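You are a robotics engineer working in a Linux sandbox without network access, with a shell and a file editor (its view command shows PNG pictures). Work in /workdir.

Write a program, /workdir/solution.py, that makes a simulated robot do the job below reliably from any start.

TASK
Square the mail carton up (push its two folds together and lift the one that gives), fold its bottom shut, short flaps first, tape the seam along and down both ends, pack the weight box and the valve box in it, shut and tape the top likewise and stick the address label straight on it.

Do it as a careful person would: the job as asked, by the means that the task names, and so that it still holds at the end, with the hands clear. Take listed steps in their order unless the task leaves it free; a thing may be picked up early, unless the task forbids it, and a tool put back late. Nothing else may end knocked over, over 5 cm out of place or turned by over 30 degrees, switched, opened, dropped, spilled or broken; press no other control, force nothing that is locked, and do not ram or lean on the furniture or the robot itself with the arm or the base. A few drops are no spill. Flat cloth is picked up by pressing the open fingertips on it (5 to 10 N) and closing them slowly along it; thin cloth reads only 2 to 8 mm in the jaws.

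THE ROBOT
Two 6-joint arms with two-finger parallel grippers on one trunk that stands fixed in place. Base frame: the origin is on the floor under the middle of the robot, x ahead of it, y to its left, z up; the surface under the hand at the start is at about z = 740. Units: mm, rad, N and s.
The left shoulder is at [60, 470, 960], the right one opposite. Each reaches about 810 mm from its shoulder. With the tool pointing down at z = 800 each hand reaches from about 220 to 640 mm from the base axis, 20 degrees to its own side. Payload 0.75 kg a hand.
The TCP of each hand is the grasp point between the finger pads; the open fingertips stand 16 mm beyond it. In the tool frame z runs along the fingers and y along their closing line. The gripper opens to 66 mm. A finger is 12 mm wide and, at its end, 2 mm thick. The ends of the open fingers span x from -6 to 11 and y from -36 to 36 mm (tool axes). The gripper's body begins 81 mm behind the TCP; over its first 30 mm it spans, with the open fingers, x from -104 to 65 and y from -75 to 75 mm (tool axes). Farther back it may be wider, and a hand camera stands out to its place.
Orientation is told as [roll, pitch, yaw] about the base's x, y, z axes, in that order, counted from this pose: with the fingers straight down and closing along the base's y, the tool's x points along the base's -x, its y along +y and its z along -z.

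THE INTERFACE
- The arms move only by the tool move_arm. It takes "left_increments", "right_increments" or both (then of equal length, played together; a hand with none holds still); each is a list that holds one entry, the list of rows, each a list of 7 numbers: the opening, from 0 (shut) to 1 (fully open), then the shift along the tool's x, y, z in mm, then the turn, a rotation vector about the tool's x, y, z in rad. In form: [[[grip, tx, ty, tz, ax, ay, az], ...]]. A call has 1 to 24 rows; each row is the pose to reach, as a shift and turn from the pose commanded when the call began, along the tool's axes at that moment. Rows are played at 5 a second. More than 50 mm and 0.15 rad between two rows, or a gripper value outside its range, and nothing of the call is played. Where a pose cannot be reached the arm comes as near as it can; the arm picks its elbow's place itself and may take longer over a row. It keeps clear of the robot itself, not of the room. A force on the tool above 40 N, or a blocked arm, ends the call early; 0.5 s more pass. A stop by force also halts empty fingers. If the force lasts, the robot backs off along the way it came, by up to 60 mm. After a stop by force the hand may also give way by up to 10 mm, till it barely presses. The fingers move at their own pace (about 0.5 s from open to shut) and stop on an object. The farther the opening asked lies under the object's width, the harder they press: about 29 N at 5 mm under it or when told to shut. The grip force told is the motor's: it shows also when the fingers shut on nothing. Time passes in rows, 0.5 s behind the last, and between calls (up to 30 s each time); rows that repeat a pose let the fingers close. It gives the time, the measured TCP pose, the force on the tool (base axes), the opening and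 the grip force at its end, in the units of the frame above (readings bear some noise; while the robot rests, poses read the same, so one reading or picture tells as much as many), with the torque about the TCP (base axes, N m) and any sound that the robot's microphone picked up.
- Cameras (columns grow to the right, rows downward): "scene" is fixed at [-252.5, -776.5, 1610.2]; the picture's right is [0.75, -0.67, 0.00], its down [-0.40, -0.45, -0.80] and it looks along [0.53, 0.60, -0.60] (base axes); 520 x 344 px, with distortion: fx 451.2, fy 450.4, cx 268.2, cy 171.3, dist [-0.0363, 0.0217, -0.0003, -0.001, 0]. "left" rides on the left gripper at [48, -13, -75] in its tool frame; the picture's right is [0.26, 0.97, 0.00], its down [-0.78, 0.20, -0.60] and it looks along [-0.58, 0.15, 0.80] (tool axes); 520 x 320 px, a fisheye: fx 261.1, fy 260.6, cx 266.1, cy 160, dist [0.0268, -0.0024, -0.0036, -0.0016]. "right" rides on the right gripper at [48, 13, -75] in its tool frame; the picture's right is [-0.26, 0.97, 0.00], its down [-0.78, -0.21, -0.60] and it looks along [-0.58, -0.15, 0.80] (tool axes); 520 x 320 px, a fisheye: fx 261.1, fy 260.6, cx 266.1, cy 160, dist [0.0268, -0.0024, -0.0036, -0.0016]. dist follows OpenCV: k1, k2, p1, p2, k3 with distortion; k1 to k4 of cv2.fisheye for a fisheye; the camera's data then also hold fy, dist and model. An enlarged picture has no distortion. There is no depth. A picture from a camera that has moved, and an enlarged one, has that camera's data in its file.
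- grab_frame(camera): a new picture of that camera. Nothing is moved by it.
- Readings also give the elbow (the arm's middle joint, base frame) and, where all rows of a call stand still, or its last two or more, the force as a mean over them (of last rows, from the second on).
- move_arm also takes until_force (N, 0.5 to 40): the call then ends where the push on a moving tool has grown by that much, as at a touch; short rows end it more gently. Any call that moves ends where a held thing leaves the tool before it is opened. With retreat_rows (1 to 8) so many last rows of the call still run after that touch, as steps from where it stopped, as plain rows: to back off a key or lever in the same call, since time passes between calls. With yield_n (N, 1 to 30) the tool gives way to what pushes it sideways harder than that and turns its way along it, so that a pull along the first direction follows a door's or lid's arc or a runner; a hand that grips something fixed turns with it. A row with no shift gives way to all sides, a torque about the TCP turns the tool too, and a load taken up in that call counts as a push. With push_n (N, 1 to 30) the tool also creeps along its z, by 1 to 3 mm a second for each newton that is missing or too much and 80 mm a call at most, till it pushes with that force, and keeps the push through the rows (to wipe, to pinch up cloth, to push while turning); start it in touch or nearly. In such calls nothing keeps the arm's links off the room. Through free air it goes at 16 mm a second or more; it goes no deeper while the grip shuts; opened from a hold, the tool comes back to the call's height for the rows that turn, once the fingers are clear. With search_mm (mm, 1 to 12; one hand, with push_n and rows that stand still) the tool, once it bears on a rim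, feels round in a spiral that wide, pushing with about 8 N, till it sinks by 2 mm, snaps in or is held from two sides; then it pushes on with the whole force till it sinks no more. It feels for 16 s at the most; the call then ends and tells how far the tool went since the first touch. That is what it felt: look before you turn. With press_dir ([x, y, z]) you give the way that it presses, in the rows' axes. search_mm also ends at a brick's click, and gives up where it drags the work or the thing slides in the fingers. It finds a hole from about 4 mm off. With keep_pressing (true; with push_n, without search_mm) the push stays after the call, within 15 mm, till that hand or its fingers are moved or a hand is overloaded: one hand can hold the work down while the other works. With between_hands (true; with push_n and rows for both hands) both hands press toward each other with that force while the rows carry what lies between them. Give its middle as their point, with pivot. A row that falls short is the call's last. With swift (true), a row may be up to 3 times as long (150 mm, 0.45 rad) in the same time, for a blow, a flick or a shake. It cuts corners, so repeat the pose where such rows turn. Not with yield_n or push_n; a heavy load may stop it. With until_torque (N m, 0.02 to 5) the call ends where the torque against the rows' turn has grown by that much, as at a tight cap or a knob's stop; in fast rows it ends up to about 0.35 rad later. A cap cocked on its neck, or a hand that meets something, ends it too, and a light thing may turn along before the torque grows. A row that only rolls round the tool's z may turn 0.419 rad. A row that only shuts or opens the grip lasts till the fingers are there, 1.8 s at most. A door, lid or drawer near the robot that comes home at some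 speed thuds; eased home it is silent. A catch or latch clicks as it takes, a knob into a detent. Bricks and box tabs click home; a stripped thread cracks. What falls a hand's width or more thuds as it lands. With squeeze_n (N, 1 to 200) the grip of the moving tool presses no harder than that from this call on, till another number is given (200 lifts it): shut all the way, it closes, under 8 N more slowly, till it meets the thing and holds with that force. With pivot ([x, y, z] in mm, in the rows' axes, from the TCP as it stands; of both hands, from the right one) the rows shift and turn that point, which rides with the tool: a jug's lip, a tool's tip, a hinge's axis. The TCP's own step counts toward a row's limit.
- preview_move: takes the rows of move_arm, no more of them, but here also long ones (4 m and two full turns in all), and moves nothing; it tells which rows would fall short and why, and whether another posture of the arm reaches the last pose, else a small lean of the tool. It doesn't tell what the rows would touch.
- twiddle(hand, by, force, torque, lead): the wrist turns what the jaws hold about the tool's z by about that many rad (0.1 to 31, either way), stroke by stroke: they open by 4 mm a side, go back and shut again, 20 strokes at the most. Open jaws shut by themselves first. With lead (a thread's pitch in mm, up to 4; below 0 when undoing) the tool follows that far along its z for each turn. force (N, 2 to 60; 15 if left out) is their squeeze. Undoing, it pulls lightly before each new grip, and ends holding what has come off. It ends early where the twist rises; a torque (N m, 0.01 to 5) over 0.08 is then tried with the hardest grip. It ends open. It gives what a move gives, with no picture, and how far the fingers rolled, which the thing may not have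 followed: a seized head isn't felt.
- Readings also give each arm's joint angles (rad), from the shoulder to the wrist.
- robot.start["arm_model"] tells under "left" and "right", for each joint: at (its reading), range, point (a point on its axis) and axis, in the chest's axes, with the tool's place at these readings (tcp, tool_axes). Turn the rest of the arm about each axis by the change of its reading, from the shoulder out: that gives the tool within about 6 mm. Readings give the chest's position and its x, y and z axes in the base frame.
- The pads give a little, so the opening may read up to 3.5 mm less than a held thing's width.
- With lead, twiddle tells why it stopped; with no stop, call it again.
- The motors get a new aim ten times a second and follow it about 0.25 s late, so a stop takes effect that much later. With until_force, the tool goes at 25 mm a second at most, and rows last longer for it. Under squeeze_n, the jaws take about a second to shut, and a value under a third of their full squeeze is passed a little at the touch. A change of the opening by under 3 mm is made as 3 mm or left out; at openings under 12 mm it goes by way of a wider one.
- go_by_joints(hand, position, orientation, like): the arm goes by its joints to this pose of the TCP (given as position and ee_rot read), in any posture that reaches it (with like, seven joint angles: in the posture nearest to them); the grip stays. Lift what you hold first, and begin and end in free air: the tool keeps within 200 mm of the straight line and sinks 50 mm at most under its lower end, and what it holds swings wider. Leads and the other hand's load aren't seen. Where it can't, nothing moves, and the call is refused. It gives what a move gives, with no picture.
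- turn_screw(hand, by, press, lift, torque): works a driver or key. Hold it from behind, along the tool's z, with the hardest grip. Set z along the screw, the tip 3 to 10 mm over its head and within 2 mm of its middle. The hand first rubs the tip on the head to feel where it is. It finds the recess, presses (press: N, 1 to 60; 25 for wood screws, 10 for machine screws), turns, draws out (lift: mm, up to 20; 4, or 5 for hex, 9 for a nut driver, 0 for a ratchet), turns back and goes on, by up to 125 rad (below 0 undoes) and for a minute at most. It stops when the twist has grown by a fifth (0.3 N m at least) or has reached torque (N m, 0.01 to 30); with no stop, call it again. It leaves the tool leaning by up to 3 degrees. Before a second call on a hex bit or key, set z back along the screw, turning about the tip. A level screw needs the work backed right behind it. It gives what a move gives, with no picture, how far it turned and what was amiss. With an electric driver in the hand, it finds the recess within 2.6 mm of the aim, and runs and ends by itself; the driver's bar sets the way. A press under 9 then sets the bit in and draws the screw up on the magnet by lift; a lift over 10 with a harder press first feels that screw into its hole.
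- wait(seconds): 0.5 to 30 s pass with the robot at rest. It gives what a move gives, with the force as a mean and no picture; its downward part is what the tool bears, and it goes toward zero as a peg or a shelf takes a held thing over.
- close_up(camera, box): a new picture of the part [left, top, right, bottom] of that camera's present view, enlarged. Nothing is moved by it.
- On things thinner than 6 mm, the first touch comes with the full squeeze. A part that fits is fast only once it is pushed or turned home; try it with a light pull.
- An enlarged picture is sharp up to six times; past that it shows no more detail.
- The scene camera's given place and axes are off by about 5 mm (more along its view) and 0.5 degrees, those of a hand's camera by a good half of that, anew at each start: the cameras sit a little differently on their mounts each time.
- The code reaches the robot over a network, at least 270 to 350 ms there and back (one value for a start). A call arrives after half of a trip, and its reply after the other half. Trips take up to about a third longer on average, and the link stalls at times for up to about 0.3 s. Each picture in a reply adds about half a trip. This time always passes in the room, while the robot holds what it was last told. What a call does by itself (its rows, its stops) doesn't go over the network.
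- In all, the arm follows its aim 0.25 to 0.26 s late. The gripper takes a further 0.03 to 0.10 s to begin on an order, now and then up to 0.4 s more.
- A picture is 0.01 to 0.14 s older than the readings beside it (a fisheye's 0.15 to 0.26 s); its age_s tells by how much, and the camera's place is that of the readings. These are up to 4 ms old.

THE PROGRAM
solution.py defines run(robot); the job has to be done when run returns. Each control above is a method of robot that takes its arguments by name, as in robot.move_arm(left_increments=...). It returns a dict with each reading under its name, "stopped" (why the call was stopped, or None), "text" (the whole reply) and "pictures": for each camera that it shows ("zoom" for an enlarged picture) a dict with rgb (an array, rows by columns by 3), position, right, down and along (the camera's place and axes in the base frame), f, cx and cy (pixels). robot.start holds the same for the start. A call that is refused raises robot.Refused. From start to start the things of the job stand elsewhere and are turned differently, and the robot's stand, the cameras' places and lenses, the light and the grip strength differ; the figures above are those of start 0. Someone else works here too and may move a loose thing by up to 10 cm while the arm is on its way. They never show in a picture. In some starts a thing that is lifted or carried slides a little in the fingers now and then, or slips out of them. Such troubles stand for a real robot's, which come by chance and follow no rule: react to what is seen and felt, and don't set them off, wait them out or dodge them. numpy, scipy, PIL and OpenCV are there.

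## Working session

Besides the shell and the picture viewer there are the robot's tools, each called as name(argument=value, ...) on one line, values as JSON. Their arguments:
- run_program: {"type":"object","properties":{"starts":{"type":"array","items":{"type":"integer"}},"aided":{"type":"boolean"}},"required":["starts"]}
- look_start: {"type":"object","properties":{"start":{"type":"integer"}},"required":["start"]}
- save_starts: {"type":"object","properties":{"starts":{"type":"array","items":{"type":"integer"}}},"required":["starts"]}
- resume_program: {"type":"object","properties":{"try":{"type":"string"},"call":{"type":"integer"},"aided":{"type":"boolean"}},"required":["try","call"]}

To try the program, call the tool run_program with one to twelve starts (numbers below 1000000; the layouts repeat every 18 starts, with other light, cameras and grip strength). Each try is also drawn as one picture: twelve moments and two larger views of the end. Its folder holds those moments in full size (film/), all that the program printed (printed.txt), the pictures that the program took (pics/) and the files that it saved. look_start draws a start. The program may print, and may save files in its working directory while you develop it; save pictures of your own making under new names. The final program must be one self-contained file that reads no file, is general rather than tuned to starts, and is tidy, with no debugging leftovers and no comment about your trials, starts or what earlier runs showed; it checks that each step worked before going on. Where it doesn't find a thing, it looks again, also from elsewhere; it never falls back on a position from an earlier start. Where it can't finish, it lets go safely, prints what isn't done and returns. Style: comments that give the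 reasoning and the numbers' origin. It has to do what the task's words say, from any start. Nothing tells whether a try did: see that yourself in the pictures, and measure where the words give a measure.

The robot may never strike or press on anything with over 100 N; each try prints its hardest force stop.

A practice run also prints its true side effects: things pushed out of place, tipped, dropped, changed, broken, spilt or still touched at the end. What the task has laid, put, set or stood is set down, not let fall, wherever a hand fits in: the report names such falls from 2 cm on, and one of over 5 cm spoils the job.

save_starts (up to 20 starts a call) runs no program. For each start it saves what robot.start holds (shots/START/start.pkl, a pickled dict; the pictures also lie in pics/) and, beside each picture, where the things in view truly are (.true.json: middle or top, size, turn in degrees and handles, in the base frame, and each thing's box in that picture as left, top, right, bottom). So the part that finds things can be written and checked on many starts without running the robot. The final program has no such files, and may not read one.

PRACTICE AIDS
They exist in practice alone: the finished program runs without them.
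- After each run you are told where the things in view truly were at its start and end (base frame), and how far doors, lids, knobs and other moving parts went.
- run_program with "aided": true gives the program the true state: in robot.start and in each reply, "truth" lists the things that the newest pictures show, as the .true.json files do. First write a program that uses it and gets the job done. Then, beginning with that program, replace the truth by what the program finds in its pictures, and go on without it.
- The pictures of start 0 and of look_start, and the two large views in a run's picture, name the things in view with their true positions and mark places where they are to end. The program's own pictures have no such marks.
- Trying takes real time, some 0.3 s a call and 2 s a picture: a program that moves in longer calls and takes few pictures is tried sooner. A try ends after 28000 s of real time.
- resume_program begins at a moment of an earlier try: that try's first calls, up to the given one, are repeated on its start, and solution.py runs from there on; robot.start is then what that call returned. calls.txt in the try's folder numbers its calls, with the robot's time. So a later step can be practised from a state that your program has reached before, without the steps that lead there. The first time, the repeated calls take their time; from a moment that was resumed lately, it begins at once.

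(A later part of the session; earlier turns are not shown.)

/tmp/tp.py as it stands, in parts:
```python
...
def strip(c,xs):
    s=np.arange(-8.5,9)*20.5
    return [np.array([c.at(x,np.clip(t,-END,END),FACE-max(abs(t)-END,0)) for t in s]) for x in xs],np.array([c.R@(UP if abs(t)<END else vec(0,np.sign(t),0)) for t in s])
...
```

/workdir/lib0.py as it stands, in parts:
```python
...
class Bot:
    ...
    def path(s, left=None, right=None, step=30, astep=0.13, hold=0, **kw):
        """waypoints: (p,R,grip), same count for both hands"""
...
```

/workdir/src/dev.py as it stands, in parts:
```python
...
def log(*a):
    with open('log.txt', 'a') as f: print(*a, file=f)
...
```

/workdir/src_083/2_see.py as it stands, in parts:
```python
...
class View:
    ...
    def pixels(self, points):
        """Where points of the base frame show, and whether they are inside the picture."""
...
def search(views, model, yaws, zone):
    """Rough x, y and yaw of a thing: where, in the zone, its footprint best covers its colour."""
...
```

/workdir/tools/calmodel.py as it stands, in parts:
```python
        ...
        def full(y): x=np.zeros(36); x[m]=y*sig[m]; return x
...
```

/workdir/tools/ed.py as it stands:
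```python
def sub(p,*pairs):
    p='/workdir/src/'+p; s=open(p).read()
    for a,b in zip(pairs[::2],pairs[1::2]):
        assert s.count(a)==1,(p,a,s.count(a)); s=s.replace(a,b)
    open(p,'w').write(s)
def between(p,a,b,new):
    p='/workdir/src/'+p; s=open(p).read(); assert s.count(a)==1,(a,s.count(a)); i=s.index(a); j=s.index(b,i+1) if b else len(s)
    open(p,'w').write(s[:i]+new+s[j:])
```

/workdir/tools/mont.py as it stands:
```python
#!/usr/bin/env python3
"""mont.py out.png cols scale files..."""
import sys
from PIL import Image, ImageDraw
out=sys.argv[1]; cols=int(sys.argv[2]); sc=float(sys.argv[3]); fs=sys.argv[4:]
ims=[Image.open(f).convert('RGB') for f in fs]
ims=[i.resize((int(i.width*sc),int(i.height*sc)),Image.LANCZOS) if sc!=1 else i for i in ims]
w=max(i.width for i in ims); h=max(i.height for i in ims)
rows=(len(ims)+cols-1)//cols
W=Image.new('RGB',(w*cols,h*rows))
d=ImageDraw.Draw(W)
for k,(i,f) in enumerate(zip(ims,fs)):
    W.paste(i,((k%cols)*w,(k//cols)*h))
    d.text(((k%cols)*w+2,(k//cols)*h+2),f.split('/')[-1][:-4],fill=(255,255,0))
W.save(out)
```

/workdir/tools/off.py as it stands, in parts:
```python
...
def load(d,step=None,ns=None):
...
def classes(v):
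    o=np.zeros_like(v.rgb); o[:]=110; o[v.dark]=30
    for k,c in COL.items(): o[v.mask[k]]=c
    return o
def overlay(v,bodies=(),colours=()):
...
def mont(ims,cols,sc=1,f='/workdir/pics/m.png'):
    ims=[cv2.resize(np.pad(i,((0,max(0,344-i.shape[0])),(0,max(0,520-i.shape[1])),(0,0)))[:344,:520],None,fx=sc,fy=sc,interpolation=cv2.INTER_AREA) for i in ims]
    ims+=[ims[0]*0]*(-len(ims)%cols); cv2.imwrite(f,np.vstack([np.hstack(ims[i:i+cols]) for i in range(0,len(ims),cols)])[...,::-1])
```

```bash
cd /workdir/runs/086_start57/pics && ls | grep "^48[4-9]" | tr '\n' ' '; cd /workdir; python3 tools/mont.py pics/m.png 2 1 runs/086_start57/pics/48[5-9]_{left,zoom}.png 2>&1 | tail -1; ls runs/086_start54/pics | grep png | awk -F_ '$1>=288 && $1<=345' | tr '\n' ' '; sed -n 324,366p runs/086_start54/log.txt | cut -c1-170
```

```text
484_left.json 484_left.png 485_right.json 485_right.png 486_zoom.json 486_zoom.png 489_left.json 489_left.png 294_left.png 295_right.png 296_zoom.png 299_left.png 300_right.png 301_zoom.png 313_right.png 314_left.png 315_zoom.png 317_right.png 318_zoom.png 321_right.png 322_zoom.png 325_right.png 326_zoom.png 341_left.png 342_right.png 343_zoom.png 289 682 seal:456/tape:436 r[542 -439 1124] e[0 0 0] F[-3 -1 -3] g0.0 heard: thud STOPPED stopped in row 20 (right hand): the held thing left the tool; the commanded pose 
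@ TROUBLE an arm was stopped on its way ['seal:456', 'tape:436', 'approach:-194', 'travel:-203', 'swing:-1247', 'play:-1298', 'go_on:-1292'] 
290 683 recover:609/back_out:578 r[539 -441 1131] e[1 0 -2] F[0 0 -5] g0.0
291 685 recover:609/back_out:578 l[380 -139 985] e[0 0 -9] F[5 -9 -1] g65.8
292 689 recover:616/rest:39 l[331 419 1046] e[3 1 -3] F[7 -2 2] g65.8
293 692 recover:616/rest:39 r[326 -558 1048] e[0 1 -2] F[7 -2 3] g66.0
294 697 seal:449/bring:217 l[241 -82 981] e[-2 -3 -4] F[-3 14 -4] g65.8
295 700 seal:449/bring:217 r[310 -330 1040] e[1 0 0] F[0 -1 2] g66.0
296 700 grab:left seal:449/bring:217 | K[416 -199 876] y27 t90 bb54 bt1 fb54 ft1 lb90 lt-0 lw90 rt0
297 700 grab:right seal:449/bring:217 | K[416 -199 876] y27 t90 bb54 bt1 fb54 ft1 lb90 lt-0 lw90 rb93 rt0
298 700 clos:scene seal:449/bring:217
@ look carton [413 -200 27 -1 90 55 55] err [-2.6 -1.1 -0. ] n619 w0.00 s0.3 | K[416 -199 876] y27 t90 bb54 bt1 fb54 ft1 lb90 lt-0 lw90 rb93 rt0
299 707 seal:451/fold:323 l[457 -111 1030] e[-1 1 -7] F[-10 15 -4] g65.8
300 711 seal:451/fold:323 r[299 -152 1041] e[1 2 1] F[2 0 4] g66.0
301 711 grab:left seal:451/fold:324
302 711 grab:right seal:451/fold:324
303 711 clos:scene seal:451/fold:324 | K[416 -199 876] y27 t90 bb54 bt1 fb54 lb90 lt-0 lw90 rb93
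@ look carton [412 -200 27 0 90 53 54] err [-3.2 -1. -0. ] n250 w0.00 s0.3 | K[416 -199 876] y27 t90 bb54 bt1 fb54 lb90 lt-0 lw90 rb93
304 715 fold:325/follow:31 l[457 -112 985] e[-2 0 -8] F[3 -3 4] g65.8 r[298 -152 995] e[-1 2 1] F[1 0 5] g66.0
305 716 seal:451/fold:326 l[459 -112 989] e[1 0 -4] F[-3 3 -4] g65.8 r[299 -155 991] e[1 0 -4] F[-1 -1 2] g66.0
306 717 seal:451/fold:326 l[459 -112 990] e[1 -1 -2] F[2 -1 -3] g65.8 r[298 -155 992] e[0 -1 -2] F[2 3 -3] g66.0
307 718 seal:451/fold:326 l[459 -112 990] e[1 -1 -2] F[3 -3 -3] g65.8 r[299 -154 996] e[0 0 2] F[7 4 -1] g66.0
308 719 seal:451/fold:326 l[459 -112 996] e[0 0 4] F[12 -14 1] g65.8 r[298 -154 995] e[-1 0 1] F[-7 -4 -1] g66.0
309 722 fold:328/follow:31 l[442 -119 945] e[-1 1 0] F[-6 9 4] g65.8 r[315 -146 945] e[0 0 -1] F[2 1 7] g66.0 | K[416 -199 876] y27 t90 bb90 bt1 fb90 lb90 lt-0 lw90 rb93
310 726 seal:452/follow:31 r[369 -253 945] e[0 0 -1] F[-8 0 3] g66.0 | K[418 -202 876] y27 t90 bb90 bt1 fb90 lb90 lt-0 lw92 rb93
311 730 seal:452/follow:31 l[389 -145 944] e[-3 2 -1] F[7 -12 29] g66.0 | K[418 -202 876] y27 t90 bb90 bt1 fb90 lb91 lt-0 lw92 rb93
312 734 seal:452/follow:31 r[409 -327 1035] e[1 1 0] F[-10 1 -2] g66.0 | K[417 -202 876] y27 t90 bb90 bt0 fb90 lb91 lt-0 lw92 rb93
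313 737 attempt:623/seal:454 r[314 -323 1041] e[0 1 2] F[7 3 3] g66.0
314 737 grab:right attempt:623/seal:454 | K[417 -202 876] y27 t90 bb90 bt0 fb90 ft1 lb91 lt-0 lw92 rb93 rt0
315 737 grab:left attempt:623/seal:454
316 737 clos:scene attempt:623/seal:454
@ look carton [414 -203 27 3 89 97 91] err [-2.7 -0.6 -0.7] n380 w0.00 s0.6 | K[417 -202 876] y27 t90 bb90 bt0 fb90 ft1 lb91 lt-0 lw92 rb93 rt0
317 742 take_gun:363/find_gun:351 r[386 -500 942] e[0 1 0] F[2 1 4] g66.0 | K[417 -202 876] y27 t90 bb90 bt0 fb90 ft1 lb91 lt-0 lw92 rb93
318 742 grab:right take_gun:363/find_gun:351
319 742 clos:scene take_gun:363/find_gun:351 | K[417 -203 876] y27 t90 bb90 bt0 fb90 ft1 lb91 lw92 rb93 rt0
@ look tape gun [465 -557 109] err [2.8 1.7 -16.3] n41 w0.04 s0.5 |
320 746 take_gun:363/close_in:44 r[495 -590 882] e[0 1 1] F[-9 3 0] g59.1
321 746 grab:right take_gun:363/close_in:45 | K[417 -202 876] y27 t90 bb90 bt0 fb90 lb91 lw92 rb93
322 746 clos:scene take_gun:363/close_in:45
@ look tape gun [428 -571 125] err [-33.7 -11.9 0. ] n73 w0.85 s0.8 |
@ TROUBLE the tape gun is not to be seen ['seal:455', 'take_gun:363', 'close_in:45', 'glance:-39', 'check:-1528'] 
323 748 recover:609/back_out:578 r[494 -590 893] e[0 1 1] F[0 0 -4] g59.1
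324 750 recover:609/back_out:578 l[374 -120 987] e[-2 0 2] F[7 -14 2] g66.0 | K[417 -202 876] y28 t90 bb54 bt0 fb54 lb90 lw92 rb93
```

```bash
cd /workdir; ls runs/086_start57/pics | grep png | awk -F_ '$1>=474 && $1<=492' | tr '\n' ' '; cat tools/unf.py; P=runs/086_start54/pics; python3 tools/mont.py pics/m.png 2 1 $P/317_right.png $P/318_zoom.png $P/321_right.png $P/322_zoom.png
```

```text
484_left.png 485_right.png 486_zoom.png 489_left.png 490_zoom.png 492_left.png """unf.py RUN n1,n2.. : unfolded near wall / top / far wall of each view, pose from the truth"""
from off import *
def kpose(new):
    P=[];Q=[]
    for k,t in new.items():
        w=k.split()
        if k=='mail carton': P.append(vec(0,0,-86.75)); Q.append(t['centre'])
        elif w[:2]==['mail','carton'] and w[2]!='inside':
            p={'left':vec(0,121.75,0),'right':vec(0,-121.75,0),'front':vec(0,0,-86.75),'back':vec(0,0,86.75)}[w[2]]
            if w[3]=='wall': P.append(p); Q.append(t['centre'])
            else: P.append(p+vec((47 if p[1] else 51)*(1 if w[3]=='top' else -1),0,0)); Q.append(t['pivot'])
    P,Q=np.array(P),np.array(Q); R=Rotation.align_vectors(Q-Q.mean(0),P-P.mean(0))[0].as_matrix()
    return Q.mean(0)-R@P.mean(0),R
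def unfold(v,c,half=70):
    s,x=np.meshgrid(np.arange(-END-110,END+110),np.arange(-half,half)); s=s.ravel()
    P=np.column_stack([x.ravel(),np.clip(s,-END,END),FACE-np.maximum(abs(s)-END,0)]); N=np.where((abs(s)>END)[:,None],np.outer(np.sign(s),(0,1,0)),UP)@c.R.T
    P=c.p+P@c.R.T; uv,ok=v.pixels(P); ok&=(unit(v.place()[0]-P)*N).sum(1)>.1
    o=cv2.remap(v.rgb,*np.float32(uv.T).reshape(2,2*half,-1),cv2.INTER_LINEAR)*ok.reshape(2*half,-1,1).astype(np.uint8)
    for k in (110,int(110+2*END)): o[:8,k]=o[-8:,k]=255
    for k in range(0,110,20): o[:4,110-k]=o[:4,int(110+2*END)+k]=255
    return o
if __name__=='__main__':
    ims=[]
    for run,ns in zip(sys.argv[1::2],sys.argv[2::2]):
        V,M,T=load(run,ns=eval('['+ns+']')); new={}
        for v in V: new.update(v.truth)
        p,R=kpose(new); y=R[:,1]; x=np.r_[p[:2],shortest(np.arctan2(-y[0],y[1])),0,[1.57]*3]; h=UPRIGHT if p[2]<830 else BOTTOM_UP
        f=fit(V,lambda x:[standing(x,h)],x,np.r_[ANYWHERE,.05,.01,.01,.01]); ims+=[unfold(v,Place(f.x,h)) for v in V]
    ims+=[ims[0]*0]*(-len(ims)%3); cv2.imwrite('/workdir/pics/m.png',np.vstack([np.hstack(ims[i:i+3]) for i in range(0,len(ims),3)])[...,::-1])
```

View /workdir/pics/m.png

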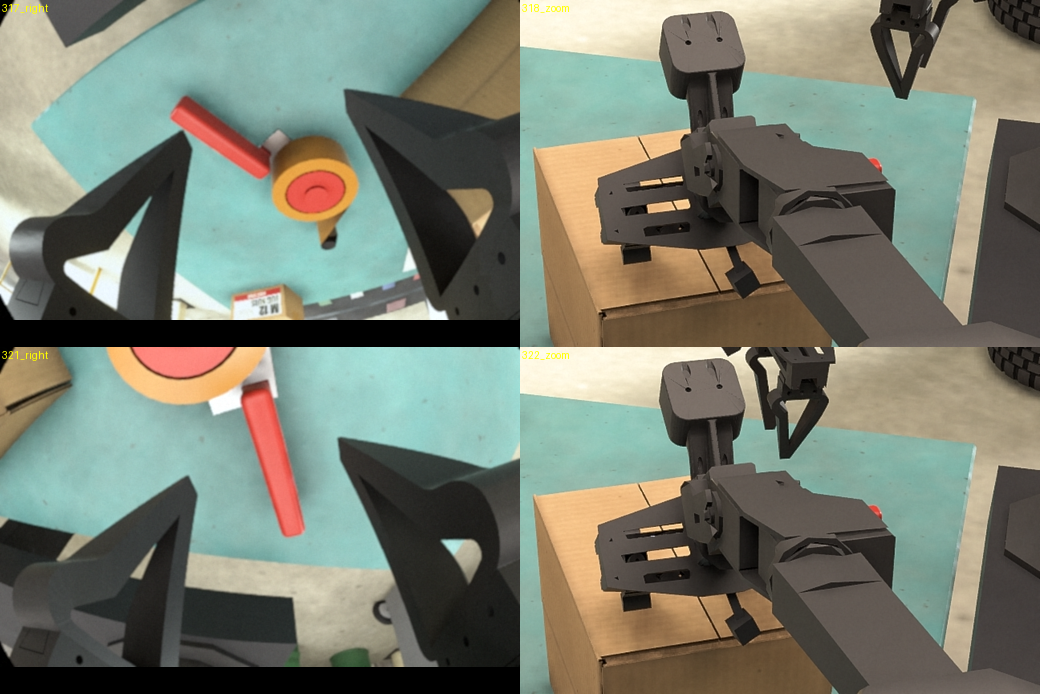

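```bash
cd /workdir; P=runs/086_start57/pics; python3 tools/mont.py pics/m.png 2 1 $P/489_left.png $P/490_zoom.png $P/492_left.png $P/493_zoom.png; sed -n '/^def fit/,$p' src/2_see.py
```

```text
def fit(views, model, prior, spread, start=None, gates=(24, 16, 10, 6, 4, 3, 3)):
    """Fits model(x), a list of shapes, to the outlines of their colours in all views.

    Each outline point is paired with the nearest silhouette point that faces the same way, within
    a gate that narrows. Gives x, its standard errors, the number of points that agree and the
    share of the shapes through which the table shows, which is near 0 if the fit is right.
    """
    x = np.array(prior if start is None else start, float)
    for gate in gates:
        pairs = []
        for (n, body), view in product(enumerate(model(x)), views):
            rays, normals = view.outline(body.colour)
            eye, axes = view.place()
            edges = silhouette(body, eye)
            if len(rays) and len(edges[0]):
                ray, normal = (a @ axes for a in edge_planes(body, eye, *edges))
                scale = PIXEL if view.fisheye else 2 * PIXEL      # the scene camera is farther off
                far, k = cKDTree(np.hstack([ray * scale, normal * gate])).query(
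                    np.hstack([rays * scale, normals * gate]))
                near = (far < gate + 3) & (np.einsum('ni,ni->n', normal[k], normals) > 0.8)
                if near.any():
                    pairs.append((n, view, rays[near] * scale, [e[k[near]] for e in edges]))

        def errors(x):
            bodies, places = model(x), {view: view.place() for view in views}
            return np.concatenate([[]] + [
                np.einsum('ni,ni->n', edge_planes(bodies[n], places[view][0], *edges)[1] @ places[view][1], rays)
                for n, view, rays, edges in pairs])

        error = errors(x)
        slopes = np.column_stack([(errors(x + d) - error) * 1e3 for d in np.diag(spread) / 1e3])
        # The points of one outline share their errors, so an outline counts for 40 of them at most.
        trust = np.concatenate([[]] + [np.full(len(pair[2]), 40 / (40 + len(pair[2]))) for pair in pairs])
        change = np.zeros(len(x))
        for _ in range(4):
            weight = trust / (1 + ((error + slopes @ change) * 3 / gate) ** 2) * min(1, 6 / gate) ** 2
            normal_matrix = slopes.T @ (slopes * weight[:, None]) + np.eye(len(x))
            change = -np.linalg.solve(normal_matrix, slopes.T @ (weight * error) + (x - prior) / spread)
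        x = x + change * spread
    table = own = 0.1
    for body, view in product(model(x), views):
        inner = (body.middle[:, None] + 0.75 * (corners(body) - body.middle[:, None])).reshape(-1, 3)
        table += view.sample(view.mask['table'], inner).sum()
        own += view.sample(view.mask[body.colour], inner).sum()
    return Fit(x, np.sqrt(np.diag(np.linalg.inv(normal_matrix))) * spread,
               int((np.abs(error + slopes @ change) < 1.5).sum()), table / (table + own))


CELL = 4          # mm a cell in plans of the table, which cover all that the arms reach
PLAN = np.dstack(np.meshgrid(np.arange(120, 860, CELL), np.arange(-900, 800, CELL), indexing='ij'))


def votes(views, colour, z):
    """For each cell of the plan, in how many views its point at height z has the colour."""
    points = np.column_stack([PLAN.reshape(-1, 2), np.full(PLAN.size // 2, z)])
    return sum(np.float32(v.sample(v.mask[colour], points)) for v in views).reshape(PLAN.shape[:2])


def footprint(body, origin, size):
    """The cells that a shape covers, in a plan whose first cell lies at the origin."""
    plan = np.zeros(size, np.uint8)
    for block in corners(body):
        cv2.fillConvexPoly(plan, cv2.convexHull(np.int32((block[:, 1::-1] - origin[::-1]) / CELL + 0.5)), 1)
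    return filled(plan)


def search(views, model, yaws, zone):
    """Rough x, y and yaw of a thing: where, in the zone, its footprint best covers its colour."""
    body = model(vec(0, 0, 0))
    z = bounds(body)[0][2]
    own, table = votes(views, body.colour, z), votes(views, 'table', z)
    evidence = (own - table) / (own + table + 0.5)
    n = int(np.linalg.norm(corners(body)[..., :2], axis=2).max() / CELL) + 6
    best = []
    for yaw in yaws:
        inside = footprint(model(vec(0, 0, yaw)), vec(-n, -n) * CELL, (2 * n + 1,) * 2)
        ring = (cv2.dilate(np.uint8(inside), np.ones((9, 9))) > 0) & ~inside
        score = cv2.filter2D(evidence, -1, np.float32(inside / inside.sum() - 0.4 * ring / ring.sum()),
                             borderType=cv2.BORDER_CONSTANT)
        score[~zone] = -9
        best.append((score.max(), *PLAN.reshape(-1, 2)[score.argmax()], yaw))
    return vec(*max(best)[1:])


def find(views, model, guesses, spread):
    """The fit that most points agree with, from each guess and from a search round the first."""
    x = guesses[0]
    turns = np.arange(-7, 8) if len(x) > 3 else np.arange(-14, 15)      # a small thing may have spun
    moved_to = search(views, lambda p: model(np.r_[p, x[3:]]), x[2] + 0.11 * turns, around(x, 160))
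    fits = [fit(views, lambda x: [model(x)], guess, spread) for guess in [*guesses, np.r_[moved_to, x[3:]]]]
    return max(fits, key=lambda f: f.points * (1 - f.wrong) ** 4)


def sure(found):
    return found.points > 40 and found.wrong < 0.12 and found.sigma[:2].max() < 2.5 and found.sigma[2] < 0.025


def around(p, radius):
    return np.linalg.norm(PLAN - p[:2], axis=2) < radius


def depth(mask):
    """For each cell of the plan, how far inside the mask it lies; negative outside it."""
    inside, outside = (cv2.distanceTransform(np.uint8(m), cv2.DIST_L2, 5) for m in (mask, ~mask))
    return (inside - outside) * CELL


def on_plan(plan, points):
    cells = np.clip((points[:, :2] - PLAN[0, 0]) / CELL + 0.5, 0, vec(*plan.shape) - 1).astype(int)
    return plan[cells[:, 0], cells[:, 1]]
```

View /workdir/pics/m.png

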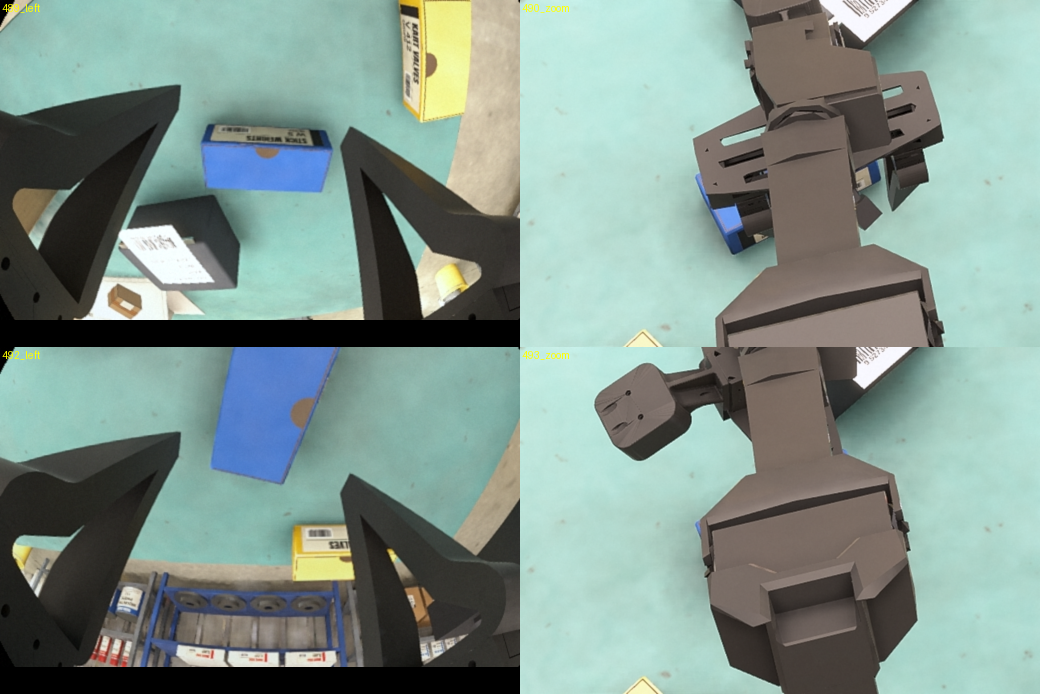

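```bash
cd /workdir; cat tools/off.py; sed -n '/^class View/,/^Shape/p' src/2_see.py | head -120
```

```text
"""offline helpers: from off import *"""
import sys,glob,pickle,json,time,numpy as np
exec(compile(''.join(open(f).read() for f in sorted(glob.glob('/workdir/src/[1-7]_*.py'))),'src','exec'))
np.set_printoptions(precision=1,suppress=True,linewidth=200); D=np.degrees
def load(d,step=None,ns=None):
    d=glob.glob(f'/workdir/runs/{d}')[0]; M={'left':Arm('left'),'right':Arm('right'),'scene':Stand()}; V=[]
    for r in pickle.load(open(d+'/views.pkl','rb')):
        if step and r['step']!=step or ns and r['n'] not in ns: continue
        p=dict(r['pic']); p['rgb']=cv2.imdecode(np.frombuffer(p['rgb'],np.uint8),1); m=M[r['cam']]
        if r['cam']!='scene': m.read(r['reply'])
        for h in M: M[h].cal=r['cal'][h].copy()
        v=View(p,m); v.rgb=p['rgb']; v.truth=r['truth']; v.n=r['n']; v.cam=r['cam']; V.append(v)
    return V,M,json.load(open(d+'/truth.json'))
COL={'table':(0,110,110),'card':(190,140,80),'yellow':(255,240,0),'blue':(40,60,255),'red':(255,0,0),'white':(255,255,255)}
def classes(v):
    o=np.zeros_like(v.rgb); o[:]=110; o[v.dark]=30
    for k,c in COL.items(): o[v.mask[k]]=c
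    return o
def overlay(v,bodies=(),colours=()):
    o=v.rgb.copy(); eye,axes=v.place()
    for c in colours:
        uv,ok=v.pixels(eye+v.outline(c)[0]@axes.T*100)
        for p in uv[ok]: o[int(p[1]+.5),int(p[0]+.5)]=(255,0,255)
    for b in bodies:
        e=silhouette(b,eye); uv,ok=v.pixels(eye+edge_planes(b,eye,*e)[0]*100)
        for p in uv[ok]: cv2.circle(o,(int(p[0]+.5),int(p[1]+.5)),1,(0,0,255),-1)
    return o
def mont(ims,cols,sc=1,f='/workdir/pics/m.png'):
    ims=[cv2.resize(np.pad(i,((0,max(0,344-i.shape[0])),(0,max(0,520-i.shape[1])),(0,0)))[:344,:520],None,fx=sc,fy=sc,interpolation=cv2.INTER_AREA) for i in ims]
    ims+=[ims[0]*0]*(-len(ims)%cols); cv2.imwrite(f,np.vstack([np.hstack(ims[i:i+cols]) for i in range(0,len(ims),cols)])[...,::-1])
class View:
    """A picture, sorted into the colours of the things, and the camera that took it."""

    def __init__(self, picture, mount):
        self.mount = mount
        self.origin = np.array(picture['position'])
        self.axes = np.column_stack([picture[k] for k in ('right', 'down', 'along')])
        if isinstance(mount, Arm):
            p, R = mount.told
            self.q, self.origin, self.axes = mount.now, R.T @ (self.origin - p), R.T @ self.axes
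        self.focal = vec(picture['f'], picture.get('fy', picture['f']))
        self.middle = vec(picture['cx'], picture['cy'])
        self.fisheye = picture.get('model') == 'fisheye'
        k = np.r_[picture.get('dist', []), np.zeros(5)]
        self.dist = k[:4] if self.fisheye else k[:2]       # the other terms are under 0.3 px
        # Log colour ratios hardly change with the light. The cast is taken out by the teal table,
        # whose ratios are green/red 0.32 and blue/green -0.025.
        r, g, b = np.log(cv2.GaussianBlur(np.float32(picture['rgb']), (0, 0), 0.7) + 2).transpose(2, 0, 1)
        gr, bg = g - r, b - g
        teal = (gr > 0.19) & (np.abs(bg) < 0.17) & (g > 4.2)
        if teal.sum() > 1500:
            gr = gr - np.clip(np.median(gr[teal]) - 0.32, -0.04, 0.08)
            bg = bg - np.median(bg[teal]) - 0.025
        level = np.median(g[teal]) if teal.any() else 5.0
        self.hue = np.dstack([gr, bg, 0.1 * g])
        lit = g > 3.3
        white = (np.abs(gr) < 0.13) & (np.abs(bg + 0.01) < 0.1) & (g > min(level + 0.08, 5.48))
        self.mask = {'table': lit & (gr > 0.19) & (np.abs(bg + 0.025) < 0.15),
                     'card': lit & (gr < 0.08) & (gr > -0.55) & (bg < -0.17) & (bg > -0.5),
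                     'yellow': lit & (gr < 0.15) & (gr > -0.35) & (bg <= -0.5),
                     'blue': lit & (gr > 0.2) & (bg > 0.24),
                     'red': lit & (gr < -0.5) & (bg > -0.3),
                     'white': filled(cv2.morphologyEx(np.uint8(white), cv2.MORPH_CLOSE, np.ones((3, 3))))}
        self.dark = (np.abs(gr) < 0.19) & (np.abs(bg) < 0.17) & (g < level - 0.3) | ~lit
        self.outlines = {}

    def place(self):
        return self.mount.place(self)

    def stretch(self, r):
        return 1 + sum(k * r ** (2 * i + 2) for i, k in enumerate(self.dist))

    def pixels(self, points):
        """Where points of the base frame show, and whether they are inside the picture."""
        origin, axes = self.place()
        d = (points - origin) @ axes
        off = np.hypot(d[:, 0], d[:, 1]) + 1e-9
        angle = np.minimum(np.arctan2(off, d[:, 2]), 1.3)
        r = angle if self.fisheye else np.tan(np.minimum(angle, 0.9))
        uv = self.middle + self.focal * d[:, :2] * (r * self.stretch(r) / off)[:, None]
        size = vec(*self.hue.shape[1::-1])
        return uv, (angle < 1.15) & ((uv > 1) & (uv < size - 2)).all(1)

    def rays(self, uv):
        """Unit rays of pixels, in the camera's axes."""
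        xy = (uv - self.middle) / self.focal
        r = seen = np.linalg.norm(xy, axis=1) + 1e-9
        for _ in range(6):
            r = seen / self.stretch(r)
        angle = r if self.fisheye else np.arctan(r)
        return np.column_stack([xy * (np.sin(angle) / seen)[:, None], np.cos(angle)])

    def sample(self, layer, points):
        """A layer of the picture, such as a mask, where the points show; 0 outside the picture."""
        uv, inside = self.pixels(points)
        u, v = np.where(inside[:, None], uv + 0.5, 0).astype(int).T
        return inside * layer[v, u]

    def outline(self, colour):
        """Rays along a colour's border and their outward directions.

        Only borders against what lies behind the thing count, so an arm in front adds no edge.
        """
        if colour not in self.outlines:
            mask = self.mask[colour]
            behind = {'white': ~mask, 'red': ~mask & ~self.dark}.get(colour, self.mask['table'])
            v, u = np.nonzero(mask & (cv2.erode(np.uint8(mask), np.ones((3, 3))) == 0))
            soft = cv2.GaussianBlur(np.float32(mask), (0, 0), 1.5)
            normal = unit(np.column_stack([-g[v, u] for g in np.gradient(soft)[::-1]]) + 1e-9)[::3]
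            uv = np.column_stack([u, v])[::3]
            steps = np.arange(-3, 4.6, 0.5)
            line = (uv[:, None] + steps[:, None] * normal[:, None]).transpose(2, 0, 1)[::-1]
            good = (map_coordinates(np.uint8(mask), line[:, :, :3], order=0).all(1)
                    & map_coordinates(np.uint8(behind), line[:, :, -2:], order=0).all(1))
            uv, normal = uv[good], normal[good]
            hue = np.dstack([map_coordinates(self.hue[..., c], line[:, good], order=1) for c in range(3)])
            hue = hue - hue[:, :1]
            share = np.einsum('nsc,nc->ns', hue, hue[:, -1]) / ((hue[:, -1] ** 2).sum(1)[:, None] + 1e-9)
            # The edge lies where the colour is half way over, to a fraction of a pixel.
            uv = uv + normal * (steps[-1] + 0.25 - 0.5 * np.clip(2 * share - 0.5, 0, 1).sum(1))[:, None]
            along = self.rays(uv + normal[:, ::-1] * (-1, 1)) - self.rays(uv)
            self.outlines[colour] = self.rays(uv), unit(np.cross(along, self.rays(uv)))
        return self.outlines[colour]


def filled(mask):
    outer = cv2.findContours(mask, cv2.RETR_EXTERNAL, cv2.CHAIN_APPROX_SIMPLE)[0]
    return cv2.drawContours(np.zeros_like(mask), outer, -1, 1, -1) > 0


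# A shape is a union of blocks: arrays of their middles, axes and half sizes.
Shape = namedtuple('Shape', 'middle axes half colour')
```

```bash
cd /workdir/tools; sed -n 46,50p ../runs/086_start56/log.txt | cut -c1-120; sed -n 46,50p ../runs/086_start57/log.txt | cut -c1-120; cat > u6.py <<'EOF'
from off import *
ims=[]
for run,ns in zip(sys.argv[2::2],sys.argv[3::2]):
    V,M,T=load(run,ns=eval('['+ns+']'))
    for v in V: ims+=[overlay(v,(),[sys.argv[1]]),classes(v)]
mont(ims,4,0.7)
EOF
python3 u6.py yellow 086_start57 485,488,43 086_start56 43
```

```text
===== 1 put the boxes aside cpu 9
44 118 take_box:65/close_in:44 l[296 87 857] e[2 -1 -3] F[-4 9 2] g66.1 | C[390, -115, 742] y0 t0 bb0 fb0 ft0 lb0 lt0 lw
45 118 grab:left take_box:65/close_in:45
46 118 clos:scene take_box:65/close_in:45
@ look valve box [330 166 87] err [7.4 -5.6 -0.8] n105 w0.36 s0.9 |
===== 1 put the boxes aside cpu 8
44 118 take_box:65/close_in:44 l[271 144 858] e[0 -1 -1] F[-4 6 1] g66.0 | C[390, -115, 742] y0 t0 bb0 fb0 ft0 lb0 lt0 l
45 118 grab:left take_box:65/close_in:45
46 118 clos:scene take_box:65/close_in:45
@ look valve box [272 149 61] err [-5.4 1.6 -2.7] n36 w0.08 s1.7 |
```

View /workdir/pics/m.png

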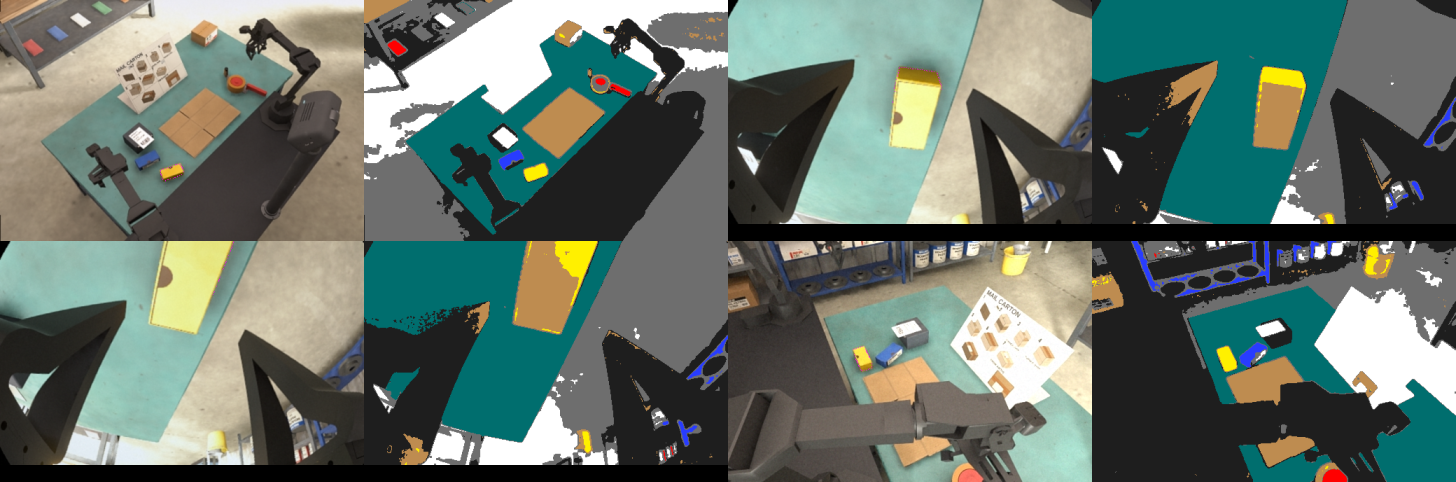

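```bash
cd /workdir/tools; grep -n "BOXES" ../src/3_things.py | head -3; ls ../runs | cut -c1-3 | uniq | tail -12 | tr '\n' ' '; cat > u7.py <<'EOF'
from off import *
import os
Y=[];C=[]
for d in sorted(glob.glob('/workdir/runs/08[3-6]_start*')):
    if not os.path.exists(d+'/views.pkl'): continue
    R=pickle.load(open(d+'/views.pkl','rb')); ns=[r['n'] for r in R if r['cam']!='scene'][::2]+[r['n'] for r in R if r['cam']=='scene'][::6]; del R
    for i in range(0,len(ns),25):
      V,M,T=load(os.path.basename(d),ns=ns[i:i+25])
      for v in V:
        if not v.truth: continue
        yc=v.mask['yellow']|v.mask['card']; yc=cv2.erode(np.uint8(yc),np.ones((5,5)))>0; near=np.zeros(yc.shape,np.uint8)
        t=v.truth.get('valve box')
        if t:
            P=np.array(t['centre'])+np.array([(a,b,19) for a in (-8,0,8) for b in (-8,0,8)])
            uv,ok=v.pixels(P); uv=uv[ok].astype(int); h=v.hue[uv[:,1],uv[:,0]][yc[uv[:,1],uv[:,0]]]
            if len(h)>6 and t['centre'][1]>-20: Y.append(np.r_[np.median(h,0),int(d[-2:]),v.n,int(os.path.basename(d)[:3])])
        for k,t in v.truth.items():
            if 'flap' in k or 'wall' in k:
                uv,ok=v.pixels(np.array([t['centre']])); uv=uv[ok].astype(int)
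                for u in uv:
                    if yc[u[1],u[0]]: C.append(np.r_[v.hue[u[1],u[0]],int(d[-2:]),v.n,int(os.path.basename(d)[:3])])
np.savez('/tmp/yc.npz',Y=Y,C=C)
EOF
time python3 u7.py; python3 - <<'EOF'
import numpy as np,cv2
d=np.load('/tmp/yc.npz'); im=np.full((600,700,3),255,np.uint8)
f=lambda gr,bg:(int((gr+.55)*1000),int(-bg*500))
for g in np.arange(-.5,.15,.1): cv2.line(im,f(g,0),f(g,-1.2),(220,220,220)); cv2.putText(im,'%.1f'%g,f(g,-.03),0,.4,(0,0,0))
for b in np.arange(0,-1.2,-.1): cv2.line(im,f(-.55,b),f(.15,b),(220,220,220)); cv2.putText(im,'%.1f'%b,f(-.55,b),0,.4,(0,0,0))
for p in d['C']: cv2.circle(im,f(*p[:2]),1,(0,0,255),-1)
for p in d['Y']: cv2.circle(im,f(*p[:2]),2,(255,0,0),-1)
cv2.imwrite('/workdir/pics/m.png',im); print(len(d['Y']),len(d['C']))
EOF
```

```text
65:BOXES = {'weight box': ('blue', vec(120, 55, 36)), 'valve box': ('yellow', vec(110, 52, 40))}
69:    colour, size = BOXES[name]
075 076 077 078 079 080 081 082 083 084 085 086 506 14443
real	0m24.921s
user	0m23.419s
sys	0m2.157s
```

View /workdir/pics/m.png

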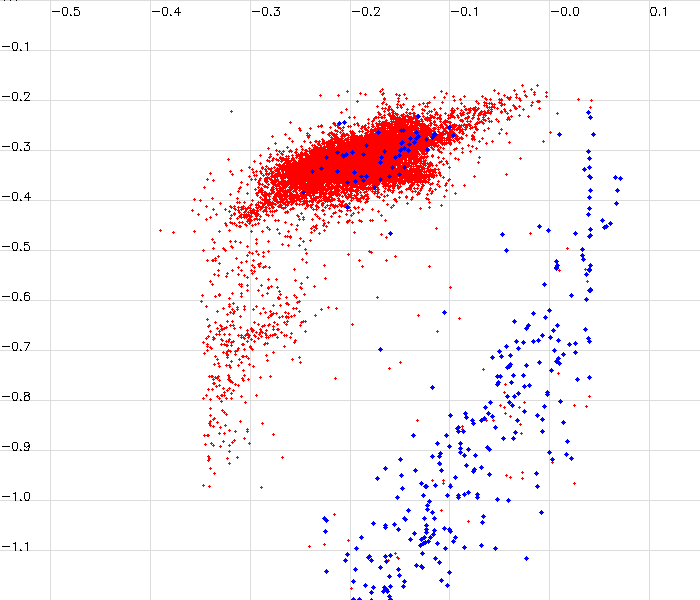

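```bash
cd /workdir && python3 - <<'EOF'
import sys; sys.path.insert(0,'tools')
from ed import *
sub('2_see.py',"""        self.mask = {'table': lit & (gr > 0.19) & (np.abs(bg + 0.025) < 0.15),
                     'card': lit & (gr < 0.08) & (gr > -0.55) & (bg < -0.17) & (bg > -0.5),
                     'yellow': lit & (gr < 0.15) & (gr > -0.35) & (bg <= -0.5),
""","""        # Overexposed yellow has as much blue as card has, but no more red than green.
        yellow = (bg < -0.5) | (g > 5.3) & (bg < np.minimum(2.3 * gr - 0.27, -0.18))
        self.mask = {'table': lit & (gr > 0.19) & (np.abs(bg + 0.025) < 0.15),
                     'card': lit & (gr < 0.08) & (gr > -0.55) & (bg < -0.17) & ~yellow,
                     'yellow': lit & (gr < 0.15) & (gr > -0.35) & yellow,
""")
EOF
grep -B4 "@ held" runs/086_start47/log.txt | head -5 | cut -c1-220; grep -h "@ held" runs/08[346]_start*/log.txt | sed 's/.*held \[//; s/\].*n / /; s/ sig.*//' | awk '{printf "%s,%s,%s,%s,%s ", $1,$2,$4,$5,$6}'; echo; grep "ROLL" runs/086_start40/log.txt | awk '$1>=652 && $1<=672' | sed 's/|.*//' | cut -c1-170
```

```text
251 570 seal:456/tape:437 r[552 -444 1086] e[0 0 0] F[-10 1 -9] g21.8 ROLL[29 -242 22] ax[0 -7] est[17 -272 198]
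252 570 grab:left aim_gun:423/gun_held:416
253 570 grab:right aim_gun:423/gun_held:416
254 570 clos:scene aim_gun:423/gun_held:416
@ held [ 64.  -49.6 -17.1  -5.7] n 116 w0.00 sig [0.5 0.6 0.1 0.5] est c [ 26.9 -17.1  42.1] h [-11.7   0.5 -37. ] true c [ 24.7 -17.5  42.1] h [-29.3   0.3 -34.5]
52.,-49.8,-5.9,219,w0.00 49.7,-51.,-5.8,221,w0.00 51.5,-53.6,-2.7,238,w0.00 51.2,-50.7,-2.5,215,w0.00 52.6,-58.7,-1.,245,w0.00 52.1,-53.8,-3.3,235,w0.00 52.6,-50.8,-3.3,200,w0.00 52.8,-49.9,-2.3,237,w0.00 55.2,-49.2,-3.2,163,w0.00 56.,-48.3,-1.9,141,w0.00 54.8,-50.8,-4.2,148,w0.00 55.2,-58.5,-1.9,157,w0.00 53.9,-56.4,-5.6,157,w0.00 57.3,-51.3,0.8,160,w0.00 52.1,-50.2,-2.2,272,w0.00 51.2,-49.8,-3.4,249,w0.00 54.6,-49.3,-0.3,178,w0.00 53.6,-51.2,-2.6,219,w0.00 49.9,-52.5,-5.7,205,w0.00 54.6,-49.,-1.1,229,w0.00 54.7,-47.3,-2.2,222,w0.00 52.8,-49.4,-0.8,195,w0.00 52.,-50.9,-5.4,158,w0.00 55.1,-49.6,-4.4,142,w0.00 52.5,-51.,-5.6,153,w0.00 53.9,-48.6,-3.6,145,w0.00 54.2,-52.7,-2.3,177,w0.00 53.1,-49.8,-6.3,174,w0.00 52.6,-54.1,-2.7,236,w0.00 52.6,-50.7,-3.4,241,w0.00 51.5,-51.2,-6.7,229,w0.00 53.8,-50.7,-4.5,213,w0.00 52.8,-49.1,-6.5,188,w0.00 53.5,-50.3,-3.5,198,w0.00 54.,-50.5,-3.,91,w0.00 53.4,-49.5,-3.,149,w0.00 53.1,-49.3,-3.3,166,w0.00 51.1,-50.2,-5.9,145,w0.00 53.8,-55.8,-4.8,165,w0.00 54.2,-51.5,-5.7,142,w0.00 53.9,-50.7,-5.,161,w0.00 55.2,-48.7,-0.5,205,w0.00 53.6,-50.6,-2.1,168,w0.00 64.,-49.6,-5.7,116,w0.00 52.1,-56.1,-4.3,140,w0.01 54.1,-47.,-1.2,135,w0.00 51.,-47.8,-6.5,154,w0.01 51.4,-49.8,-6.5,147,w0.01 51.4,-52.2,-4.7,243,w0.00 52.2,-50.5,-3.5,223,w0.00 53.1,-51.5,-2.3,186,w0.00 51.7,-52.5,-3.9,192,w0.00 53.2,-50.,-1.8,209,w0.00 52.9,-53.4,-1.7,174,w0.00 51.7,-51.1,-4.4,208,w0.00 52.7,-51.5,-3.1,182,w0.00 
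652 1405 seal:456/tape:437 r[518 -445 999] e[0 0 -3] F[9 -2 -4] g21.8 ROLL[14 -238 16] ax[0 -5] est[17 -273 195]
656 1409 tape:439/follow:31 r[525 -467 939] e[2 -2 1] F[-9 3 -3] g21.8 ROLL[-3 -156 -1] ax[1 -1] est[5 -162 4]
657 1410 seal:456/tape:440 r[523 -466 939] e[1 0 1] F[-8 4 -3] g21.8 ROLL[-5 -152 1] ax[1 -1] est[4 -157 7]
658 1412 tape:441/follow:31 r[505 -428 947] e[-1 0 -1] F[13 -9 -6] g25.0 heard: rip ROLL[-7 -136 -14] ax[-1 -1] est[1 -118 12]
659 1415 tape:441/follow:31 r[504 -426 982] e[-2 2 -5] F[4 -6 -11] g25.6 ROLL[-9 -136 19] ax[-1 -1] est[-1 -115 48]
660 1420 tape:441/follow:31 r[495 -412 1003] e[-1 -5 -8] F[2 -3 0] g23.9 heard: snap, rip ROLL[-10 -134 30] ax[0 -1] est[-3 -120 51]
661 1422 tape:441/follow:31 r[493 -411 998] e[-2 -3 -11] F[2 -3 0] g23.9 ROLL[-13 -136 24] ax[-1 0] est[-6 -120 45]
662 1427 tape:441/follow:31 r[450 -321 1024] e[2 -15 -18] F[9 -8 -8] g28.3 FAR q[19 -10 113 15 41 -13] now[17 -9 114 12 41 -17] right joints allow a turn about the tool's
663 1430 tape:441/follow:31 r[434 -283 1029] e[4 -17 -19] F[2 -13 -10] g31.1 FAR q[31 -11 112 -6 41 8] now[29 -9 113 -8 42 3] right joints allow a turn about the tool's z
665 1441 tape:443/follow:31 r[383 -170 1041] e[3 -9 -7] F[-2 -12 1] g27.9 ROLL[-27 -124 59] ax[-12 7] est[-4 1 55] 
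666 1446 tape:443/follow:31 r[338 -65 1026] e[6 -6 -5] F[2 -12 0] g24.1 ROLL[-19 -38 55] ax[-14 2] est[2 69 54] 
667 1450 tape:443/follow:31 r[312 5 1007] e[12 -6 -2] F[5 -17 2] g24.1 heard: snap ROLL[-8 7 63] ax[-17 -1] est[8 108 55] 
668 1456 tape:443/follow:31 r[296 44 997] e[14 -5 21] F[8 9 8] g22.7 FAR q[85 58 31 -62 104 31] now[83 57 29 -64 105 26] right joints allow a turn about the tool's z of: 
669 1458 tape:443/follow:31 r[304 30 990] e[16 -6 5] F[7 22 0] g23.1 ROLL[-4 13 69] ax[-17 -1] est[12 106 64] 
670 1460 tape:443/follow:31 r[309 29 968] e[22 -7 23] F[5 6 15] g24.6 FAR q[84 54 44 -61 99 39] now[82 53 44 -64 100 32] right joints allow a turn about the tool's z of: 
671 1466 tape:444/follow:31 r[324 -35 1049] e[3 0 -2] F[5 12 -1] g24.4 ROLL[-20 48 56] ax[-16 -3] est[3 148 64] 
672 1469 tape:444/follow:31 r[334 -60 1093] e[1 0 -6] F[2 4 -9] g21.8 ROLL[-36 72 89] ax[-15 -2] est[0 148 104] 
```

```bash
cd /workdir && cat > tools/roll3.py <<'EOF'
"""roll3.py RUNS : wall presses: gap, true y/z, est y, sounds"""
import re,glob,sys
for d in sorted(glob.glob(f'/workdir/runs/{sys.argv[1]}_start*')):
    s=''
    for l in open(d+'/log.txt'):
        m=re.search(r'ROLL\[([^\]]*)\] ax\[([^\]]*)\] est\[([^\]]*)\]',l)
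        if m and 'follow' in l:
            r,a,e=[[int(v) for v in g.split()] for g in m.groups()]
            h=l.split('heard:')[1].split('|')[0].split('ROLL')[0] if 'heard:' in l else ''
            g=float(re.findall(r' g([\d.]+)',l)[-1])
            if 128<abs(r[1])<146 and r[2]<52 and abs(e[1])<133: s+='%s%.1f,%d,%d,%d%s '%('|' if r[1]>0 and '|' not in s else '',g-21.8,abs(r[1])-136,abs(e[1])-136,r[2],''.join(w.strip()[0] for w in h.split(',')) if h else '')
        if l.startswith('@ tape lies'): s and print(d[-10:-8]+d[-2:],s); s=''
EOF
python3 tools/roll3.py '08[46]'
```

```text
8430 1.0,-2,-15,-4 1.0,1,-15,31r |0.6,0,-8,32r 1.0,0,-9,-6r 
8430 1.0,-1,-17,-3rsr 1.0,-1,-17,32sr |0.6,0,-6,34r 1.0,2,-7,-4rsr 
8435 1.7,0,-18,-1r 1.7,0,-18,35r |1.4,0,-11,33r 1.4,0,-11,-6r 
8435 1.7,-1,-17,0rsr 1.7,1,-19,36srr |1.7,-1,-10,33r 1.7,2,-11,-9rsr 
8440 2.3,0,-16,-6 2.8,1,-20,27 |1.3,0,-10,31r 1.3,1,-11,-8r 
8440 2.3,-1,-17,-3rsr 3.0,-1,-20,30 |1.5,2,-14,32r 1.5,2,-14,-5rsr 
8440 3.0,1,-20,-6rsr 4.0,0,-25,29 |1.7,2,-15,31 1.7,2,-15,-9 
8440 3.6,0,-20,-11r 4.7,-1,-24,25 
8440 3.4,0,-23,-7rsr 3.8,1,-25,27 |2.3,2,-15,26 2.3,3,-15,-14 
8441 1.3,-1,-16,-2r 1.3,-1,-16,35r |0.6,1,-8,36r 0.6,1,-10,-4r 
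8443 1.1,-1,-17,-5r 1.1,0,-17,30r |0.8,1,-9,40r 0.8,1,-10,3r 
8443 1.4,-1,-18,-3rsr 1.4,0,-18,32sr |1.1,1,-10,34r 1.1,2,-10,-2rrsr 
8444 1.9,-1,-17,-4r 1.9,-1,-17,33r |1.7,1,-10,27r 1.7,1,-11,-9r 
8444 1.9,0,-18,-5rsr 2.4,0,-21,29 |2.4,1,-11,25r 2.4,2,-12,-13rsr 
8444 2.0,-1,-19,-1rsr 2.8,-1,-23,32 |2.5,3,-14,25r 2.7,4,-14,-14rsr 
8445 1.7,-1,-14,-7 1.7,-1,-14,30r |1.0,1,-12,31r 1.0,1,-13,-10r 
8445 1.2,-1,-12,1rsr 1.5,0,-13,36srr |1.0,0,-14,38r 1.0,1,-14,-3rsr 
8449 1.2,-1,-15,0rsr 1.2,1,-15,35srr |1.0,0,-11,35r 1.0,2,-11,-6rsr 
8640 2.8,1,-20,-8 3.4,-1,-23,27r |2.1,1,-18,31r 2.1,3,-19,-8rs 
8640 3.2,0,-18,-14r 3.8,0,-21,19 2.1,-2,-16,30sr 2.1,0,-16,24 6.5,0,-47,26 9.3,2,-60,37 
8640 3.2,-1,-22,-5rsr 3.8,0,-25,28 |2.8,5,-18,27r 2.8,5,-20,-7s 
8644 1.9,-1,-17,-7 1.9,0,-17,31r |1.6,2,-9,30r 1.6,2,-9,-7r 
8644 1.9,0,-17,-4rsr 3.2,1,-23,30sr |2.4,2,-13,27r 2.5,1,-14,-11rsr 
8647 1.2,0,-17,1 1.2,0,-17,36 1.6,-1,-18,-3r 1.9,0,-20,31r |2.2,1,-16,24r 2.4,1,-16,-14r 
8647 1.6,-2,-19,-1rsr 1.6,-1,-19,32sr |1.6,1,-11,27r 2.4,2,-14,-11rsr 
8650 1.3,-1,-14,-5r 1.3,0,-14,32r |1.0,0,-8,34r 1.0,1,-9,-6rr 
8650 1.6,-1,-17,-4rsr 1.6,0,-17,33sr |1.3,2,-12,30r 1.3,1,-12,-10rsr 
8653 1.7,0,-17,-2r 1.7,-1,-19,35r |1.2,1,-11,34r 1.2,-1,-11,-6r 
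8653 1.7,0,-18,-4rsr 1.7,0,-18,33sr |1.4,1,-12,33r 1.4,0,-13,-5rsr 
8655 1.3,0,-14,-8 1.3,1,-14,29r |1.3,0,-9,25r 1.3,1,-9,-13r 
8655 1.3,-1,-19,-3rsr 1.3,0,-19,33sr |0.7,3,-9,38r 0.9,1,-11,0rsr 
8656 1.0,0,-17,-4r 1.0,1,-17,32r |0.6,1,-7,36r 1.0,0,-9,-4r 
8656 1.3,0,-18,1r 1.3,-1,-19,38r |1.0,1,-14,39r 1.0,1,-14,1r 
```

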